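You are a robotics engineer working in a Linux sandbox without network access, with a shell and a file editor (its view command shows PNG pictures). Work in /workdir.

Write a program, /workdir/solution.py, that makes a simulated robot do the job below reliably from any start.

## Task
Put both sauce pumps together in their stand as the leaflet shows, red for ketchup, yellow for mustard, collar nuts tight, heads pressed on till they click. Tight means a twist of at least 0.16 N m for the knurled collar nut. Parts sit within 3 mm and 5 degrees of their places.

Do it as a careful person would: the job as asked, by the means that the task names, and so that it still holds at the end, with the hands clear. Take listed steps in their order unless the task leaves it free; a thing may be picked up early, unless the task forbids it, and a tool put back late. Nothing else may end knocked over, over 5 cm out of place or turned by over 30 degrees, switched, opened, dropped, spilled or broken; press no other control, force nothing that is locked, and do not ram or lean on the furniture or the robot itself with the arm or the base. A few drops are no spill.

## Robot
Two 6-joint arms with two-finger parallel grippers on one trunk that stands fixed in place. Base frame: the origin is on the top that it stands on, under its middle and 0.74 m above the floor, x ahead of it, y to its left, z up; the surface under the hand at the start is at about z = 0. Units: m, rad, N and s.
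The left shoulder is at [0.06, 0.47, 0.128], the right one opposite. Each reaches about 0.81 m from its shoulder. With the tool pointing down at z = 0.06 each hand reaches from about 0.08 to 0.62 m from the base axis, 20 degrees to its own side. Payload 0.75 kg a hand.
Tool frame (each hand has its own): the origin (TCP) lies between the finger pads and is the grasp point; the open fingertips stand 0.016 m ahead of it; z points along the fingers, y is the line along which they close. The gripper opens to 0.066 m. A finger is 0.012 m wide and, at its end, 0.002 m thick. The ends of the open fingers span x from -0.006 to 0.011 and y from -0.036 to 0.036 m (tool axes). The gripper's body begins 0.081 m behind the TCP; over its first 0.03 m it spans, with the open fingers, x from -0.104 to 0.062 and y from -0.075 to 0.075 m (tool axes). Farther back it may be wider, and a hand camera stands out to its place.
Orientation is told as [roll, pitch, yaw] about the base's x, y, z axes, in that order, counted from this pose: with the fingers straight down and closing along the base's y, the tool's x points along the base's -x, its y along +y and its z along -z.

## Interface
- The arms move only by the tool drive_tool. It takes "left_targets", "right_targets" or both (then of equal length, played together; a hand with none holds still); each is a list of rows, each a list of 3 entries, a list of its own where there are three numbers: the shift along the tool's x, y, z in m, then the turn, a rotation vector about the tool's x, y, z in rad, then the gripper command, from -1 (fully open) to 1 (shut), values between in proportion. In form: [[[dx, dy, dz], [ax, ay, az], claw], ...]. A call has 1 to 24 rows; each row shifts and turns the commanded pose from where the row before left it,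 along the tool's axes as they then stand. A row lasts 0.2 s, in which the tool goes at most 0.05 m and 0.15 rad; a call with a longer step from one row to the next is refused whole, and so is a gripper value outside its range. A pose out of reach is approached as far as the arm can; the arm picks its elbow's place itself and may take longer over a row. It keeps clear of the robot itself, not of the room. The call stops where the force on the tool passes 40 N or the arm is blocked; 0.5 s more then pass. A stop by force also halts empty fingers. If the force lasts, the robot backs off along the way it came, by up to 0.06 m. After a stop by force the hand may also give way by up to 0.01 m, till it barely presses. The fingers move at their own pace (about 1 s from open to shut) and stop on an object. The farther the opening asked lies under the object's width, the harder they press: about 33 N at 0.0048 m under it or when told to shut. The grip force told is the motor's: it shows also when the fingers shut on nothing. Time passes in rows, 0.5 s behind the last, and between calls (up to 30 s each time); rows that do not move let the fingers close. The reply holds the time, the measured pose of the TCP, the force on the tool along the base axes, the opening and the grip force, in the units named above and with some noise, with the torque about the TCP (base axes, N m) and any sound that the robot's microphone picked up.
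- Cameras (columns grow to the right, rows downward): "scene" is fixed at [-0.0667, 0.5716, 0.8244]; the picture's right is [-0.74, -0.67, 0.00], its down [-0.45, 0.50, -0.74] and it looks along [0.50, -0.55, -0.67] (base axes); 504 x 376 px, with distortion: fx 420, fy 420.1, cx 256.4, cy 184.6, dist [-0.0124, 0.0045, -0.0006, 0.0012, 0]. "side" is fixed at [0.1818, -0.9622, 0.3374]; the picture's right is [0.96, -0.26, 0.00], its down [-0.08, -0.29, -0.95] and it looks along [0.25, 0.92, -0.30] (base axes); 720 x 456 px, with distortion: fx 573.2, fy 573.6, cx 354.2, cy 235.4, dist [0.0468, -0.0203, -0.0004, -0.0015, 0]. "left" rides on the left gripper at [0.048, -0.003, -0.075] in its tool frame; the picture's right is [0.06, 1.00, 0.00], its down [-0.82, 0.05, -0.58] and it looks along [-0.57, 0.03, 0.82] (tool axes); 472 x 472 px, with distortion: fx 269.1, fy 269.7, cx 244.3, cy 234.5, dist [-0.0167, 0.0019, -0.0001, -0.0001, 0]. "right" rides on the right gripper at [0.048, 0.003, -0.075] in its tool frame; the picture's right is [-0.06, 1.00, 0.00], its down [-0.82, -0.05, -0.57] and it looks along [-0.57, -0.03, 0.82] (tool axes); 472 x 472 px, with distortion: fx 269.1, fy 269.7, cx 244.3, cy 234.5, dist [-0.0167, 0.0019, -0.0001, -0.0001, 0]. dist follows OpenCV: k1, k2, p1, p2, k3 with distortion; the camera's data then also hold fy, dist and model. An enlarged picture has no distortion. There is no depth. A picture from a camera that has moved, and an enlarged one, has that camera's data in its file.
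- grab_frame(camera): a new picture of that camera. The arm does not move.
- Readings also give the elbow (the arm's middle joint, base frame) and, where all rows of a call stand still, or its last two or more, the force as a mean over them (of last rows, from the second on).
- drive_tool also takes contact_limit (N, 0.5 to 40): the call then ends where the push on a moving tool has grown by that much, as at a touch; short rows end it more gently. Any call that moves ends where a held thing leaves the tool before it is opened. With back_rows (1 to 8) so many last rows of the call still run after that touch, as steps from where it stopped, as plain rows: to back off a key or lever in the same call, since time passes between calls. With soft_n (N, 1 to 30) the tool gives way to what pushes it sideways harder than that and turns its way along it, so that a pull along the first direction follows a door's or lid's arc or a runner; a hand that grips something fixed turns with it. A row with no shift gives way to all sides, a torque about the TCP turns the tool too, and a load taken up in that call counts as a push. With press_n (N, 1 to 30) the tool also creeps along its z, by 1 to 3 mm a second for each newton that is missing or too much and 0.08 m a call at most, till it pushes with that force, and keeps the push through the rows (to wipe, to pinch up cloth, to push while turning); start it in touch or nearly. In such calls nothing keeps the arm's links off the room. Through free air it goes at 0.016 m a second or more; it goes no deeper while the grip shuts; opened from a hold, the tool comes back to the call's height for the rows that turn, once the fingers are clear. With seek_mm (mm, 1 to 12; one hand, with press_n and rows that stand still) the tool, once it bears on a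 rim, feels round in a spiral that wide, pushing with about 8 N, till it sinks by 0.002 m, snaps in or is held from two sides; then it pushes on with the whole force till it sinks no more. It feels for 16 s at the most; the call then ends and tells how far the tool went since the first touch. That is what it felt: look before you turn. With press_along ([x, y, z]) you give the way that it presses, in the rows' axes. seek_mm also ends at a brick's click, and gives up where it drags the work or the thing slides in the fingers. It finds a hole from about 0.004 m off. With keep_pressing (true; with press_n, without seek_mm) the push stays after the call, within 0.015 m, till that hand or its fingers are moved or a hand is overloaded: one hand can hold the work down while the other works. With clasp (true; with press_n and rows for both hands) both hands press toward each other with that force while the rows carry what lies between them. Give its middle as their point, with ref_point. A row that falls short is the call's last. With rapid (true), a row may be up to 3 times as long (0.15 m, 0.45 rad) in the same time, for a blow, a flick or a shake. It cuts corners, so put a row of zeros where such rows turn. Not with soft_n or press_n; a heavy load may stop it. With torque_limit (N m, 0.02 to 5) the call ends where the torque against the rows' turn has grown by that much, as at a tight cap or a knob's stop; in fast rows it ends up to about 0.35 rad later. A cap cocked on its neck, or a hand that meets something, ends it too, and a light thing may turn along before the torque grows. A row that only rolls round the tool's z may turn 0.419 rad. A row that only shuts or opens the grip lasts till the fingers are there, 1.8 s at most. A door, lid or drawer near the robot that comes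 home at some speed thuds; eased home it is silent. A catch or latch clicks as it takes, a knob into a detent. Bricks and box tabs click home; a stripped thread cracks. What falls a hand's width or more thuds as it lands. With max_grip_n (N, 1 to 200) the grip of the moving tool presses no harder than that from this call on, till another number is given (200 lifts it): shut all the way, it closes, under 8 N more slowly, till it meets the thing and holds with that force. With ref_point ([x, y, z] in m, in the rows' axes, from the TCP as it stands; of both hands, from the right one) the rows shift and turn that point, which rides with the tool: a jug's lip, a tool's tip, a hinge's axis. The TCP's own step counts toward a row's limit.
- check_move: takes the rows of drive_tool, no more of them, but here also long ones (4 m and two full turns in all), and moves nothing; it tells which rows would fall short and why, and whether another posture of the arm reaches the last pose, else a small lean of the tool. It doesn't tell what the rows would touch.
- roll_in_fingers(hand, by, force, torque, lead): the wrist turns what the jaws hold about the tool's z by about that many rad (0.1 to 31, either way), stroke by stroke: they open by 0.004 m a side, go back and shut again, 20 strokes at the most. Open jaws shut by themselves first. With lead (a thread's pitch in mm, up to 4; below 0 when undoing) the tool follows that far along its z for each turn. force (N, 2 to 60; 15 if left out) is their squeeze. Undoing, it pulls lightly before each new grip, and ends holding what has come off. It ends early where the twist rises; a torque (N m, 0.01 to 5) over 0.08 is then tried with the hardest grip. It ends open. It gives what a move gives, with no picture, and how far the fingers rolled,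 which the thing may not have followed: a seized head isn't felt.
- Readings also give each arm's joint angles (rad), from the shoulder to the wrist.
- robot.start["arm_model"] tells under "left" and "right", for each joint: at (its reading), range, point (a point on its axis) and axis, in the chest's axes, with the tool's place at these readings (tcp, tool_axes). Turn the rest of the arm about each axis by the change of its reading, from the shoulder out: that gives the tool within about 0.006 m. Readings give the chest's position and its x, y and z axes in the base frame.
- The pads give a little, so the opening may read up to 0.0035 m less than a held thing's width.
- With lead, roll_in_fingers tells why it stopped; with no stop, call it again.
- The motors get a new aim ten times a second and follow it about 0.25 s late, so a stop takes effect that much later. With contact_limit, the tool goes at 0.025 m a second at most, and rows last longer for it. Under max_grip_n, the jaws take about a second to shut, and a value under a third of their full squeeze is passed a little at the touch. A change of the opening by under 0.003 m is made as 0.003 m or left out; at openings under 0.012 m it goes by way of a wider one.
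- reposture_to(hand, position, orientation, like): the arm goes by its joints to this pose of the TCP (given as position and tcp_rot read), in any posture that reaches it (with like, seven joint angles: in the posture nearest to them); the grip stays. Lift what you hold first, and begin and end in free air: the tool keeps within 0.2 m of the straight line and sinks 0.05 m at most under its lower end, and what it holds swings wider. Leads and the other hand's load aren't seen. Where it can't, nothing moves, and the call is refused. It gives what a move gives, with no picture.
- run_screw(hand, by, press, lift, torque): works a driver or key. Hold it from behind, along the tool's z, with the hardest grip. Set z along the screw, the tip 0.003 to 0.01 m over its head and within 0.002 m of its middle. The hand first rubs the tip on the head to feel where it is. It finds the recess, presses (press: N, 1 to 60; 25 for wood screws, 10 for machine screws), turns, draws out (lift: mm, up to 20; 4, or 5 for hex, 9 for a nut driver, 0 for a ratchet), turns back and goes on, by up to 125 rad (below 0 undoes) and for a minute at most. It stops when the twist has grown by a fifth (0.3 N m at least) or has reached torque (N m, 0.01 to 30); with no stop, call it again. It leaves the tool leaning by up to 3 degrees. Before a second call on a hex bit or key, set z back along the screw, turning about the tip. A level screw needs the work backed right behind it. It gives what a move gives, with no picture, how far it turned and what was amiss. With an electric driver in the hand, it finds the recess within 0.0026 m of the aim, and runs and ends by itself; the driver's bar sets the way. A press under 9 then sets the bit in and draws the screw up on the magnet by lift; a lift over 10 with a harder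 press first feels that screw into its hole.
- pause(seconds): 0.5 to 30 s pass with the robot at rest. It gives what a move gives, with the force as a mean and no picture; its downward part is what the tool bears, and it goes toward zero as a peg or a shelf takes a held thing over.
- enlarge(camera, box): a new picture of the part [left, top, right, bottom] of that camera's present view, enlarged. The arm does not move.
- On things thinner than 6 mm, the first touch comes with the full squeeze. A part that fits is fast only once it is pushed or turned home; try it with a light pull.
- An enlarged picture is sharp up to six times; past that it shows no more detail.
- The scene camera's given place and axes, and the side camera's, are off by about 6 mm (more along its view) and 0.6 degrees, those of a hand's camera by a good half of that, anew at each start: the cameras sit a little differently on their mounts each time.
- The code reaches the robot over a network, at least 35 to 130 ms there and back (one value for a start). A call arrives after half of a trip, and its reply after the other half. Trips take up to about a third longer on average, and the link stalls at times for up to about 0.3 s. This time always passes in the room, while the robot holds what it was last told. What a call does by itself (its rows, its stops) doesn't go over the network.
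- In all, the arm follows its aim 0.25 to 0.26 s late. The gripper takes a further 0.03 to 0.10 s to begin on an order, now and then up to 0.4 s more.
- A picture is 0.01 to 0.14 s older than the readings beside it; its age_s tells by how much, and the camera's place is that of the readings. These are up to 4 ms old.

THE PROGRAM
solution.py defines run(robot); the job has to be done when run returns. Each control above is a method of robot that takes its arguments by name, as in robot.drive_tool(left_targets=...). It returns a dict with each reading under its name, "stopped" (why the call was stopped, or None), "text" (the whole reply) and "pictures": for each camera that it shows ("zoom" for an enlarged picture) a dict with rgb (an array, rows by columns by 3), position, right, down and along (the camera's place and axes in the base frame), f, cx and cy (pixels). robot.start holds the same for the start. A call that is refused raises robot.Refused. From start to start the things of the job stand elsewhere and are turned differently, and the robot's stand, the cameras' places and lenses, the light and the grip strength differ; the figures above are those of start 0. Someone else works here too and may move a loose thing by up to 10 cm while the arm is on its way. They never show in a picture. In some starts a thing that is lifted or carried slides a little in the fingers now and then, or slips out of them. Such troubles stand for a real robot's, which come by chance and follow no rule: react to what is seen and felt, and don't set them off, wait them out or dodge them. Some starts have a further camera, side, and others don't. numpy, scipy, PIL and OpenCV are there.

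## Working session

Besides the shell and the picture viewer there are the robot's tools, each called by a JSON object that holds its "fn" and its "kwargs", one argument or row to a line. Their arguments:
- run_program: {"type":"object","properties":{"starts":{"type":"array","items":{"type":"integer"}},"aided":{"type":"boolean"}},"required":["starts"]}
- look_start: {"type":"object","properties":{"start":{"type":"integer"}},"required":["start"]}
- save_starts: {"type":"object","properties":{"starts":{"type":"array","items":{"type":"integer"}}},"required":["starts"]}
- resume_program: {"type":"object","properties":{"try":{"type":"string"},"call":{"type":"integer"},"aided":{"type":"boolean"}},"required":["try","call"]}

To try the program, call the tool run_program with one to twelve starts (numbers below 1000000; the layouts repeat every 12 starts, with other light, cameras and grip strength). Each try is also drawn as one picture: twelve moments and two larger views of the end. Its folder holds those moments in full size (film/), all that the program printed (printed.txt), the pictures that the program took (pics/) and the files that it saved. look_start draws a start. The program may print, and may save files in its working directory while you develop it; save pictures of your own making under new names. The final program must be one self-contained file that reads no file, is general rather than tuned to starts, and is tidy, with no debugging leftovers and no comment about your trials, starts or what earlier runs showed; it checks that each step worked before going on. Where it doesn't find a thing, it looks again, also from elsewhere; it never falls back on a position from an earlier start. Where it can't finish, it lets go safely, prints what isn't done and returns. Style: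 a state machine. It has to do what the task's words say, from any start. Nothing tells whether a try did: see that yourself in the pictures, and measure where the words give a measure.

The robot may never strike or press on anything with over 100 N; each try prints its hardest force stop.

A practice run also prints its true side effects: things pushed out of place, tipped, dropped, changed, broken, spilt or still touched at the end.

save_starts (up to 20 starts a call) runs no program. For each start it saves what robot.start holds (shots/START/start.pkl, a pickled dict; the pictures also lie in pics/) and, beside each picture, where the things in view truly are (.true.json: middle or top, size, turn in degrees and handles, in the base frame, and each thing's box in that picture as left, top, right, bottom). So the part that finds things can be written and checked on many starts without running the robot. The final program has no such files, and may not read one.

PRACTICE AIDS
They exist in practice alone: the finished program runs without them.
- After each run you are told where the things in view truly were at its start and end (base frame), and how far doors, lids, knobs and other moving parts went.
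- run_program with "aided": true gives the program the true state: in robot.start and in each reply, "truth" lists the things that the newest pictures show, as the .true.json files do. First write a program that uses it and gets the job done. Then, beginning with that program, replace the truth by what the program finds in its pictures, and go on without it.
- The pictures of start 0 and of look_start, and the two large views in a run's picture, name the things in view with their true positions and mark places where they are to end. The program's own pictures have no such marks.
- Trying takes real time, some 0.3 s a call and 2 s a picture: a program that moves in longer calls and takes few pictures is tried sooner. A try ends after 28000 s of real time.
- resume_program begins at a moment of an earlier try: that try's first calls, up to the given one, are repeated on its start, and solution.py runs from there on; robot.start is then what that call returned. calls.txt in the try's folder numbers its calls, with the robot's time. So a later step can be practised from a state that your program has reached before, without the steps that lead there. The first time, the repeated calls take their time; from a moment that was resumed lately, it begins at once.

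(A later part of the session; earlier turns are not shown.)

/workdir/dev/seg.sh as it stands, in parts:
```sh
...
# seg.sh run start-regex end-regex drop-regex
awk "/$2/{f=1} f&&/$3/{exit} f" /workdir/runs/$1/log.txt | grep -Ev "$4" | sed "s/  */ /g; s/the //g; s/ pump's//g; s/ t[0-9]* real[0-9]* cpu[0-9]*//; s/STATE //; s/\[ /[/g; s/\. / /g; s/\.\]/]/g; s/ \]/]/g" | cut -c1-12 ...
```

```bash
cd /workdir && grep -E "STATE|PRINT|RESULT|TRUTH" runs/046_start60/log.txt | awk '/reach.*red pump.s piston/{f=1} /yellow pump.s piston/{exit} f' | cut -c1-185 | sed 's/real[0-9]* cpu[0-9]* //; s/the red pump.s//'
```

```text
STATE reach c679 t724  piston left tilt 40 az -25 -> the red pump's barrel
STATE grasp c692 t746  piston 
STATE carry c695 t751  piston h-44 inhand [ 1.2 -0.1 -0.1  0.1  0.  -0.1] lean 0.2 miss [140.2 189.9 -34. ] tilt 40
STATE line_up c705 t758  piston h12 inhand [ 1.8  0.1 -0.6 -0.1  0.9 -0.1] lean 1.0 miss [-0.5  1.5 -3.3] tilt 40
STATE lower c710 t761  piston 
STATE line_up c715 t765  piston h3 inhand [ 1.8 -0.1 -0.7 -0.2  0.9 -0.4] lean 0.6 miss [-1.3 -1.3  1.9] tilt 41
STATE lower c733 t777  piston 
STATE line_up c740 t782  piston h-6 inhand [ 1.9 -0.4 -0.8 -0.3  1.  -0.9] lean 0.1 miss [ 0.4 -0.2  1.5] tilt 41
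STATE lower c740 t782  piston 
STATE back_off c745 t786  piston h-6 inhand [ 4.5  0.  -3.2 -0.5  4.  -0.5] lean 1.9 miss [ 0.1 -0.6 -1.4] tilt 42
STATE wring c745 t786  piston 
PRINT trouble: the left arm can't reach there
STATE recover c758 t811  piston 
STATE let_go c759 t812  piston h-6 inhand [ 4.5  0.  -3.2 -5.8  4.  -6.4] lean 1.6 miss [ 0.4 -0.1 -3. ] tilt 45
STATE verify c760 t814  piston 
  RESULT  piston [ 0.   0.2 69.4] lean 1.3
  TRUTH red piston [379. -87. 158.] yaw -55.0 tilt 1 | mine [378.  -83.1  87.7] yaw -82.9 lean 1.5 stand [-85.0]
PRINT trouble:  piston doesn't sit right
STATE recover c763 t814  piston 
STATE choose c765 t818  
STATE reach c765 t818  piston right tilt 9 az 82 -> the red pump's barrel
STATE grasp c782 t872  piston 
STATE wring c783 t874  piston 
STATE lower c798 t894  piston 
STATE let_go c806 t900  piston h-44 inhand [-1.8  0.2 -0.9  0.3 -0.6  2. ] lean 1.2 miss [ 0.1  0.5 -0.2] tilt 11
STATE verify c808 t904  piston 
  RESULT  piston [-0.1  0.3 60. ] lean 0.3
  TRUTH red piston [380. -86. 123.] yaw -27.0 tilt 0 | mine [378.3 -81.8  78.6] yaw -83.4 lean 0.1 stand [-85.0]
STATE choose c811 t904  
```

```bash
cd /workdir && wc -l src/*.py && cat build.sh
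```

```text
    36 src/00_head.py
    97 src/10_geometry.py
    73 src/20_kinematics.py
   299 src/30_shapes.py
   139 src/40_atlas.py
   183 src/50_vision.py
   218 src/60_arm.py
   135 src/70_eyes.py
   250 src/75_finder.py
   324 src/80_planner.py
   138 src/85_cell.py
   548 src/90_job.py
  2440 total
#!/bin/bash
cd /workdir
python3 - "$@" <<'PY'
import sys,glob
parts=[open(f).read().strip('\n') for f in sorted(glob.glob('src/*.py'))+sys.argv[1:]]
open('solution.py','w').write('\n\n\n'.join(parts)+'\n')
PY
python3 -m py_compile solution.py
```

```bash
cd /workdir && cat src/70_eyes.py
```

```text
# ---------------------------------------------------------------- looking at the things

class Eyes:
    """Corrects the atlas from the cameras' pictures."""

    SURE, GOOD = 0.5, 0.73
    TRUNK = limb(0 * Z, 0.9 * Z, 0.025)

    def __init__(self, robot, atlas, arms, things):
        self.atlas, self.arms, self.things = atlas, arms, things
        self.fixed = [Camera(robot, atlas, name) for name in ("scene", "side") if name in robot.start["pictures"]]

    def visible(self, camera, thing, lens):
        """The thing's edge points and tangents that this lens of the camera shows."""
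        eye, frame = camera.pose[:3, 3], thing.pose
        points, tangents = thing.shape.edges(apply(inv(frame), eye))
        placed = apply(frame, points)
        seen = lens.shows(apply(inv(camera.pose), placed))
        robot = [self.TRUNK] + [solid for arm in self.arms for solid in arm.solids(camera)]
        for shape, at in [(other.shape, other.pose) for other in self.things] + robot:
            back = inv(at)
            seen[seen] = ~shape.hides(apply(back, placed[seen]), apply(back, eye))
        return points[seen], tangents[seen]

    def frame_box(self, camera, things):
        """The part of the picture that holds these things, wherever they may be."""
        low, high, lens = [], [], camera.lens
        for thing in things:
            points, tangents = self.visible(camera, thing, lens)
            if len(points):
                frame, slope = thing.seen_from(camera)
                spots, _, slopes = lens.trace(frame, points, tangents)
                margin = 5 + 2.5 * np.sqrt(np.einsum("nij,jk,nik->ni", slopes, self.atlas.doubt(slope), slopes))
                low.append((spots - margin).min(0))
                high.append((spots + margin).max(0))
        if not low:
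            return None
        low, high = np.clip(np.min(low, 0), 0, None), np.minimum(np.max(high, 0), lens.size)
        size = np.ceil(lens.size * np.clip(max((high - low) / lens.size), 1 / 6, 1))
        corner = np.clip((low + high - size) / 2, 0, lens.size - size).astype(int)
        return [*corner, *(corner + size)]

    def witnesses(self, arm, things):
        """The two cameras, other than the arm's own, that show these things best."""
        def worth(camera):
            counts = [len(self.visible(camera, thing, camera.lens)[0]) for thing in things]
            shown = sum(min(count, 50) for count in counts if count > 14)
            return shown ** 2 * camera.lens.focal / norm(camera.pose[:3, 3] - things[0].pose[:3, 3])

        others = self.fixed + [other.camera for other in self.arms if other is not arm]
        return [camera for camera in sorted(others, key=worth, reverse=True)[:2] if worth(camera)]

    def fit(self, view, thing):
        """The thing's fit to the view and the slope of its pose; None if too little of it shows."""
        points, tangents = self.visible(view.camera, thing, view)
        if len(points) < 14:
            return None, None
        frame, slope = thing.seen_from(view.camera)
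        fit = Fit(view, frame, self.atlas.doubt(slope), points, tangents)
        return (fit, slope) if len(points) > min(2 * fit.blur, 55) else (None, None)

    def check(self, view, thing):
        """The fit's quality, with the atlas corrected, if the thing is found; 0 if not; None if out of sight."""
        fit, slope = self.fit(view, thing)
        if fit is None:
            return None
        if fit.quality < self.SURE + min(0.004 * fit.blur, 0.15) - 0.12 * (thing.firm or thing.fallen or thing.kind == "spring"):
            return 0
        self.atlas.correct(slope, fit.information, fit.pull)
        return fit.quality

    def locate(self, views, thing):
        """Like check, for several views.  A thing that may have moved and fits badly is also sought a little way off."""
        before = self.atlas.save()
        votes = {view: self.check(view, thing) for view in views}
        views = [view for view in views if votes[view] is not None]
        if not views:
            return None
        quality = np.mean([votes[view] for view in views])
        to_beat, best = quality + 0.08, self.atlas.save()
        for lead in range(len(views) if quality < self.GOOD and not thing.firm else 0):
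            self.atlas.restore(before)
            thing.loosen(thing.slack())
            wider = np.mean([self.check(view, thing) or 0 for view in views[lead:] + views[:lead]])
            if wider > to_beat:
                to_beat, quality, best = wider, wider, self.atlas.save()
        self.atlas.restore(best if quality > 0.3 else before)
        return quality if quality > 0.3 else 0

    def look(self, cameras, things, frame=()):
        """Locates the things in a picture from each camera, enlarged round those in frame."""
        views = [camera.view(self.frame_box(camera, frame)) for camera in cameras]
        return {thing: self.locate(views, thing) for thing in things}

    def bare_ball(self, camera, barrel):
        """Whether the barrel's bore has the green shine of a ball, and no glint of a spring's coils."""
        view = camera.view(self.frame_box(camera, [barrel]))

        def rings(radii):
            points = np.concatenate([circle(int(40 * radius)) * radius + Z * 103 for radius in radii]) * MM
            return view.pixels(view.project(apply(barrel.seen_from(camera)[0], points)))

        mouth, rim = rings(steps(0.25, 9, 0.25)), rings([12.5, 13])
        smooth = cv2.GaussianBlur(view.rgb, (0, 0), 1.5)
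        red, green, blue = smooth.transpose(2, 0, 1) + 6.0
        glints = cv2.subtract(smooth, cv2.medianBlur(smooth, 15))[..., 1] / np.median(green[rim])
        tint = 2 * green / (red + blue)
        return np.percentile(glints[mouth], 98) < 0.06 and np.percentile(tint[mouth], 90) > 1.17 * np.median(tint[rim])

    def calibrate(self, arm, views):
        """Finds the camera's place on the hand from the open fingers, which stay dark in all these views."""
        brightest = np.max([view.rgb for view in views], 0)
        view = View({"rgb": brightest, "f": views[0].focal, "cx": views[0].centre[0], "cy": views[0].centre[1]}, arm.camera)
        shape = finger_shape(arm.opening)
        frame, slope = Body.seen_from(arm, arm.camera)
        seen = view.shows(apply(frame, shape.points))
        fit = Fit(view, frame, self.atlas.doubt(slope), shape.points[seen], shape.tangents[seen])
        if fit.quality > self.SURE:
            self.atlas.correct(slope, fit.information, fit.pull)

    def register(self, things):
        """Finds the fixed cameras' true places from these things, each of the first few in turn leading; else does without."""
        for camera in list(self.fixed):
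            camera.settle(None, camera.mount, camera.IN_ROOM)
            view, before = camera.view(self.frame_box(camera, things)), self.atlas.save()
            quality, best = 0.55, before
            for lead in range(4):
                votes = [self.check(view, thing) for thing in things[lead:] + things[:lead]]
                votes = [vote for vote in votes if vote is not None]
                if len(votes) > 2 and np.mean(votes) > quality + 0.02:
                    quality, best = np.mean(votes), self.atlas.save()
                self.atlas.restore(before)
            self.atlas.restore(best)
            if best is before:
                self.fixed.remove(camera)
```

```bash
cd /workdir && cat src/80_planner.py
```

```text
# ---------------------------------------------------------------- choosing grips and ways

class Handling(NamedTuple):
    """How one kind of part is held (mm, N, degrees)."""
    tips: float      # height of the fingertips on it
    top: float
    width: float
    squeeze: float
    steepest: int    # most lean of the fingers


class Seat(NamedTuple):
    """Where one kind of part goes (mm, degrees)."""
    base: str        # what it ends in
    height: float    # and how high in that
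    short: float     # how much higher it may stay
    give: float      # how sure that height is
    play: float
    sway: float      # how far it may lean there
    gates: list      # on its way: what it is lined up with, the height on that at which the two meet, and its halts over that


HANDLING = {
    "jar": Handling(tips=52, top=80, width=3, squeeze=30, steepest=30),
    "lid": Handling(tips=13, top=27, width=36, squeeze=20, steepest=30),
    "barrel": Handling(tips=97, top=104, width=28, squeeze=25, steepest=60),
    "ball": Handling(tips=-3, top=7, width=14, squeeze=10, steepest=60),
    "spring": Handling(tips=38, top=56, width=19.5, squeeze=10, steepest=60),
    "piston": Handling(tips=58, top=88, width=11.6, squeeze=20, steepest=60),
    "nut": Handling(tips=7, top=26, width=46, squeeze=20, steepest=50),
    "head": Handling(tips=6, top=24, width=31.5, squeeze=25, steepest=50),
}
SEATS = {
    "jar": Seat("stand", BAY_FLOOR, short=3, give=0.3, play=0.8, sway=0.3, gates=[("stand", 41, (12, 3, -6, -32.5))]),
    "lid": Seat("jar", 73, short=2.5, give=0.3, play=1.0, sway=0.4, gates=[("jar", 80, (12, 4.5, -7))]),
    "barrel": Seat("lid", -63, short=3, give=0.3, play=0.8, sway=0.5, gates=[("lid", 27, (12, 3, -6, -90))]),
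    "ball": Seat("barrel", 10.5, short=4, give=0.3, play=0.1, sway=0, gates=[("barrel", 104, (18, 9))]),
    "spring": Seat("barrel", 4.5, short=12, give=0.3, play=0.1, sway=0, gates=[("barrel", 104, (12, 3, -7, -35))]),
    "piston": Seat("barrel", 60.5, short=4, give=1, play=0.3, sway=1.5, gates=[("barrel", 104, (12, 3, -6, -43.5))]),
    "nut": Seat("lid", 27, short=1.7, give=1, play=0.8, sway=1.5, gates=[("piston", 65, (33, 3, -16)), ("barrel", 93, (4, -3))]),
    "head": Seat("piston", 80.2, short=3.8, give=2.5, play=0.3, sway=3, gates=[("piston", 88, (12, 3, -5.5))]),
}
# Tilts (degrees) from which a squat part, let go on the table, comes to stand or to lie on its side.
STANDING = {"nut": [0, 28], "head": [0, 28, -28]}
LYING = {"head": [95, -95, 120, -120]}
PAD, TIP, POINT = np.array([(2, 0, 10), (2.5, 0, 13.4), (2.8, 0, 16)]) * MM
CRUISE = 0.13


class Halt(NamedTuple):
    """A point of a part's way down: upright, so high over a mouth on a guide, or on the table (None)."""
    guide: Thing
    mouth: np.ndarray
    height: float

    def at(self, higher=0.0):
        """The part's pose there."""
        rise = Z * (self.height + higher)
        if self.guide is None:
            return shifted(self.mouth, rise)
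        square = self.guide if self.guide.kind == "jar" else self.guide.lineage()[0]
        return pose((self.guide.pose @ self.mouth)[:3, 3], square.pose[:3, :3]) @ pose(rise)


def wide(part):
    """The opening with which the fingers go round a part; a fallen one may lie close to other things."""
    return min(Arm.OPEN, (HANDLING[part.kind].width + (10 if part.fallen and part.kind != "jar" else 20)) * MM)


def hover(kind):
    """How far above its grip the hand waits and looks."""
    return max(HANDLING[kind].top - HANDLING[kind].tips + 18, 35) * MM


def access(kind, frame):
    """From which side the fingers come to a part at frame: from above; to a fallen jar through its mouth, and from less far."""
    return 0.7 * frame[:3, 2] if kind == "jar" and lean(frame) > 10 * DEG else Z


def toppled(kind, frame):
    """Whether a part at frame has to be stood up before it can be set in."""
    return kind not in ("jar", "lid", "ball") and lean(frame) > 30 * DEG


@functools.cache
def grips(kind, any_side=False):
    """Tool poses in the part's frame: those for setting it in, or those from any side, a squat part also by its ends.

    A jar is held by a wall; steeply leaning fingers fit in only near rim and corner."""
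    handling = HANDLING[kind]
    slants = [(tilt, Z * handling.tips) for tilt in range(0, handling.steepest + 1, 10)]
    if any_side:
        shares = (0.3, 0.5, 0.72) if handling.top > 50 else (0.5,)
        slants = [(tilt, Z * (handling.top * share - 8)) for tilt in range(-180, 180, 5) for share in shares]
    if kind == "jar":
        holds = [(rot(Z * k * 90 * DEG) @ Y * 36, (k + flip) * 90 * DEG) for k in range(4) for flip in (0, 2)]
        slants += [(tilt, X * along + Z * 62) for tilt, along in ((40, 2), (50, 12), (60, 22), (-40, -12), (-50, -22))]
    else:
        holds = [(0 * Z, k * 15 * DEG) for k in range(24) if kind != "head" or abs(k % 12 - 6) <= 3 + any_side]
    poses = []
    for (tilt, tips), (wall, azimuth) in itertools.product(slants, holds):
        axes = tool_axes(azimuth, tilt * DEG)
        pad = wall + rot(Z * azimuth) @ tips + Z * 6 * abs(axes[2]).sum()
        poses.append(pose(-axes @ TIP if kind == "ball" else pad * MM - axes @ PAD, axes))
    for angle, side in grid(range(0, 360, 10), (-90, 90)) * DEG if any_side and handling.top < 50 else []:
        poses.append(pose(Z * handling.top / 2 * MM, rot(Z * angle) @ rot(X * side)) @ pose(-PAD))
    return np.array(poses)


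def alike(kind, in_tool):
    """The part's poses in the tool that can't be told from this one."""
    if kind == "ball":
        return [pose(in_tool[:3, 3], grip[:3, :3].T) for grip in grips(kind)]
    return [in_tool @ flat(yaw=2 * math.pi * k / SHAPES[kind].turns) for k in range(SHAPES[kind].turns)]


def gap(points, boxes):
    """The least distance from these points to these boxes, up to 5 cm; below zero inside."""
    points = points[((points > boxes[:, 0].min(0) - 0.05) & (points < boxes[:, 1].max(0) + 0.05)).all(1)]
    return float((abs(points[:, None] - boxes.mean(1)) - (boxes[:, 1] - boxes[:, 0]) / 2).max(2).min(initial=0.05))


def gap_to_line(points, start, end):
    along = np.clip((points - start) @ (end - start) / norm(end - start) ** 2, 0, 1)
    return float(np.linalg.norm(points - start - along[:, None] * (end - start), axis=1).min(initial=1))


def post(centre, *tiers):
    """Points round an upright post, given as tiers of radius and top."""
    tops = [0] + [top for _, top in tiers]
    return np.concatenate([circle(int(radius / 0.003)) * radius + (*centre[:2], z)
                           for (radius, top), low in zip(tiers, tops) for z in steps(low, top, 0.02)])


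class Space:
    """What a hand, and the part that it carries, must keep clear of."""

    def __init__(self, cloud, opening, part=None, in_tool=None):
        self.cloud, self.tall = cloud, cloud[cloud[:, 2] > 0.1]
        self.bodies = [(np.eye(4), hand_boxes(opening))]
        if part:
            self.bodies.append((in_tool, part.shape.bounds()))
        self.standards = [(CRUISE, 0.03)] * (part is None) + [(0.0, 0.025), (0.0, 0.012), (0.0, 0.004)]
        self.corners = np.concatenate([apply(frame, grid(*box.T)) for frame, boxes in self.bodies for box in boxes])

    def height(self, tool):
        return float(apply(tool, self.corners)[:, 2].min())

    def gap(self, tool):
        return min([self.height(tool)] + [gap(apply(inv(tool @ frame), self.cloud), boxes) for frame, boxes in self.bodies])

    def forearm_gap(self, arm, joints):
        return gap_to_line(self.tall, *arm.chain.links(joints + arm.bend(joints))[1][[2, 4]]) - 0.045

    def cost(self, arm, tool, rise, side=Z, wedge=False):
        """How awkward it is to come straight to this tool pose from so far off on that side.

        With wedge, a fingertip may as a last resort be eased in between things that nearly touch."""
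        cost = 0.0
        for height in (rise, 0.0):
            joints = arm.joints_for(shifted(tool, side * height))
            if joints is None:
                return math.inf
            cost += (max(0, arm.chain.stretch(joints) - 0.92) / 0.04) ** 2 + 0.1 * joints[5] ** 2 + 0.3 * joints[3] ** 2
        least = min([self.forearm_gap(arm, joints)] + [self.gap(shifted(tool, side * z)) for z in steps(0, rise, 0.025)])
        if least > 0.5 * MM:
            return cost + (max(0, 0.012 - least) / 0.005) ** 2
        return cost + 15 + 2 * (least / MM) ** 2 if wedge and least > -4 * MM and self.height(tool) > -1 * MM else math.inf

    def passable(self, arm, start, end, ends, cruise, margin):
        """Whether the line between these joints keeps clear and high, the more so the farther from the way's ends."""
        count = 2 + int(abs((end - start) * (0.6, 0.6, 0.45, 0.3, 0.3, 0.15)).sum() / 0.02)
        for share in sorted(np.linspace(0, 1, count), key=lambda s: abs(s - 0.5)):
            joints = start + (end - start) * share
            tool = arm.tool_at(joints)
            aside = [(between(tool, at), least, height) for at, least, height in ends]
            clear = min([margin] + [least + 0.3 * norm(step * (1, 1, 1, 0.1, 0.1, 0.1)) for step, least, _ in aside])
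            high = min([cruise] + [height + 1.5 * max(norm(step[:2]) - 0.03, 0) for step, _, height in aside])
            if self.height(tool) < high or self.gap(tool) < clear or self.forearm_gap(arm, joints) < min(clear, 0):
                return False
        return True

    def route(self, arm, goal):
        """Joint readings that lead to goal clear of everything; an empty hand keeps over all loose things if it can."""
        start, end = arm.joints, arm.joints_for(goal)
        if end is None:
            raise NoWay(f"the {arm.side} arm can't reach there")
        ends = [(at, self.gap(at) - 2 * MM, self.height(at) - 5 * MM) for at in (arm.pose, goal)]
        random = np.random.default_rng(0)

        def stops(near):
            for _ in range(120):
                lift, back, side = random.uniform(0, 1, 3) * (0.25, 0.25, 0.2) * random.uniform(0.3, 1, 3)
                tool = arm.tool_at(near + ((start + end) / 2 - near) * random.uniform(0, 1) ** 2)
                inward = unit((arm.chain.shoulder - tool[:3, 3]) * (1, 1, 0))
                stop = arm.joints_for(shifted(tool, Z * lift + inward * back + np.cross(Z, inward) * side * random.uniform(-1, 1)))
                if stop is not None:
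                    yield stop

        def length(way):
            return sum(norm(there - here) for here, there in zip([start, *way], way))

        def free(here, there):
            key = id(here), id(there), cruise, margin
            if key not in tested:
                tested[key] = self.passable(arm, here, there, ends, cruise, margin)
            return tested[key]

        early, late, tested = list(stops(start)), list(stops(end)), {}
        ways = [[end]] + [[stop, end] for stop in early + late] + [[a, b, end] for a in early[:40] for b in late[:40]]
        ways.sort(key=lambda way: length(way) + 0.3 * len(way))
        for cruise, margin in self.standards:
            for way in ways:
                legs = list(zip([start, *way], way))
                if all(free(*leg) for leg in [legs[0], legs[-1], *legs[1:-1]]):
                    return way
        raise NoWay(f"no clear way for the {arm.side} arm")


class Planner:
    """Chooses arm and grip for a part and, where no arm can well take it all the way, a place in between."""

    DETOUR = 12.0

    def __init__(self, cell, part, whim=0):
        """With some whim the choice differs from try to try."""
        self.cell, self.part, self.kind, self.known = cell, part, part.kind, {}
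        self.whim, self.random = whim, np.random.default_rng(whim)
        self.space = Space(cell.cloud(part), wide(part))

    def cost(self, arm, tool, rise, side=Z, wedge=False):
        if tool[2, 2] > -0.45:
            return math.inf
        key = arm, rise, *np.round(tool[:3], 4).ravel()
            slant = math.acos(np.clip(-tool[2, 2], -1, 1)) / (30 * DEG if self.kind == "ball" else 15 * DEG)
            self.known[key] = 0.5 * slant ** 2 + self.space.cost(arm, tool, rise, side, wedge) + self.random.uniform(0, self.whim)

    def bring(self, arm, in_tool, way):
        """The cost of taking the part down this way, and the pose in the tool to reckon with for that."""
        goal = way[-1].at()
        rise = round(way[0].at(0.01)[2, 3] - goal[2, 3], 3)
        return min(((self.cost(arm, goal @ inv(held), rise), held) for held in alike(self.kind, in_tool)), key=first)

    def takes(self, start):
        """Cost, arm and grip for each way to take the part with nothing else between the fingers.

        They best close level, with the camera's sight free."""
        near = self.space.cloud[np.linalg.norm(self.space.cloud - start[:3, 3], axis=1) < 0.15]
        knuckles = hand_boxes(HANDLING[self.kind].width * MM)[4:2 * len(FINGER_SLABS)]
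        tools = start @ grips(self.kind, toppled(self.kind, start))
        for tool in tools[(abs(tools[:, 2, 1]) < 0.6) & (tools[:, 2, 2] < -0.45)]:
            tool = shifted(tool, Z * np.clip(1 * MM - self.space.height(tool), 0, 4 * MM))
            for arm in self.cell.arms if gap(apply(inv(tool), near), knuckles) > -1 * MM else []:
                blind = gap_to_line(near, *apply(tool, [0 * Z, arm.camera.mount[:3, 3]])) < 7 * MM
                cost = self.cost(arm, tool, hover(self.kind), access(self.kind, start), self.part.fallen)
                yield cost + (tool[2, 1] / 0.12) ** 2 + 4 * blind, arm, inv(start) @ tool

    def direct(self, takes, way):
        """Cost, arm, grip and way for the best move with one of these takes."""
        best = math.inf, None, None, way
        for cost, arm, grip in sorted(takes, key=first):
            if cost < best[0]:
                best = min(best, (cost + self.bring(arm, inv(grip), way)[0], arm, grip, way), key=first)
        return best

    def spots(self, count, tilts=(0,)):
        """Ways down to so many free places on the table that the arms reach well, with the part at these tilts (degrees)."""
        def ease(spot):
            tools = [(arm, pose(spot + Z * 0.08, tool_axes(heading(spot - arm.chain.shoulder)))) for arm in self.cell.arms]
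            return sum(min(self.cost(arm, tool, 0.05), 10) for arm, tool in tools) + 0.1 / room(spot)

        def room(spot):
            return min(np.linalg.norm((self.space.cloud - spot)[:, :2], axis=1).min() - radius, 0.07)

        def centred(stance):
            cloud = apply(stance, shape.cloud)
            return shifted(stance, (cloud.min(0) + cloud.max(0)) * (-0.5, -0.5, 0))

        shape, square, chosen = self.part.shape, heading(self.cell.stand.pose[:3, 0]), []
        stances = [flat(yaw=square + k * 60 * DEG) @ centred(shape.stance(Y * tilt * DEG)) for tilt in tilts for k in range(6 if tilt else 1)]
        radius = np.linalg.norm(apply(stances[0], shape.cloud)[:, :2], axis=1).max()
        for spot in sorted((spot for spot in self.cell.table if room(spot) > 0.012), key=ease):
            if len(chosen) < count and all(norm(spot - other) > 0.045 for other in chosen):
                chosen.append(spot)
        return [[Halt(None, shifted(stance, spot), height) for height in (0.01, 0.0)] for spot in chosen for stance in stances]

    def plan(self, way, relay):
        """Arm, grip and way down for the part's next move; with relay, it may be set down in between.

        A toppled part is first stood on the table, if need be after it has been laid down another way."""
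        lying, takes = toppled(self.kind, self.part.pose), list(self.takes(self.part.pose))
        goals = self.spots(6, STANDING.get(self.kind, [0]))[:26] if lying else [way]
        options = [self.direct(takes, goal) for goal in goals] or [(math.inf,)]
        for spot in self.spots(4, LYING.get(self.kind, [90]) if lying else [0])[:48] if relay else []:
            best = min(options, key=first)[0]
            if best < self.DETOUR * (4 if lying else 1):
                break
            cost, *move = self.direct(takes, spot)
            again = list(self.takes(spot[-1].at())) if self.DETOUR + cost < best else []
            onward = min([self.direct(again, goal)[0] for goal in goals] + [10 * self.DETOUR] * lying)
            options.append((self.DETOUR + cost + onward, *move))
        cost, *move = min(options, key=first)
        if cost == math.inf:
            raise Trouble(f"no arm can move {self.part}")
        return move

    def put_down(self, arm):
        """A way down to the table for the part as this arm holds it, upright if it can."""
        for tilt in STANDING.get(self.kind, [0]) + [90]:
            for spot in self.spots(30, [tilt]):
                if self.bring(arm, self.part.local, spot)[0] < 3 * self.DETOUR:
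                    return spot
        raise Trouble(f"no place to put {self.part} down")

    def from_above(self, axis, point, tilts):
        """Arm and tool pose (in the part's frame) that have this point of the tool on the part's axis."""
        poses = [pose(axis - axes @ point, axes) for tilt in tilts for axes in (tool_axes(k * 15 * DEG, tilt) for k in range(24))]
        cost, arm, grip = min(((self.cost(arm, self.part.pose @ grip, 0.03), arm, grip)
                               for arm in self.cell.arms for grip in poses), key=first)
        if cost == math.inf:
            raise Trouble(f"no arm reaches {self.part} from above")
        return arm, grip
```

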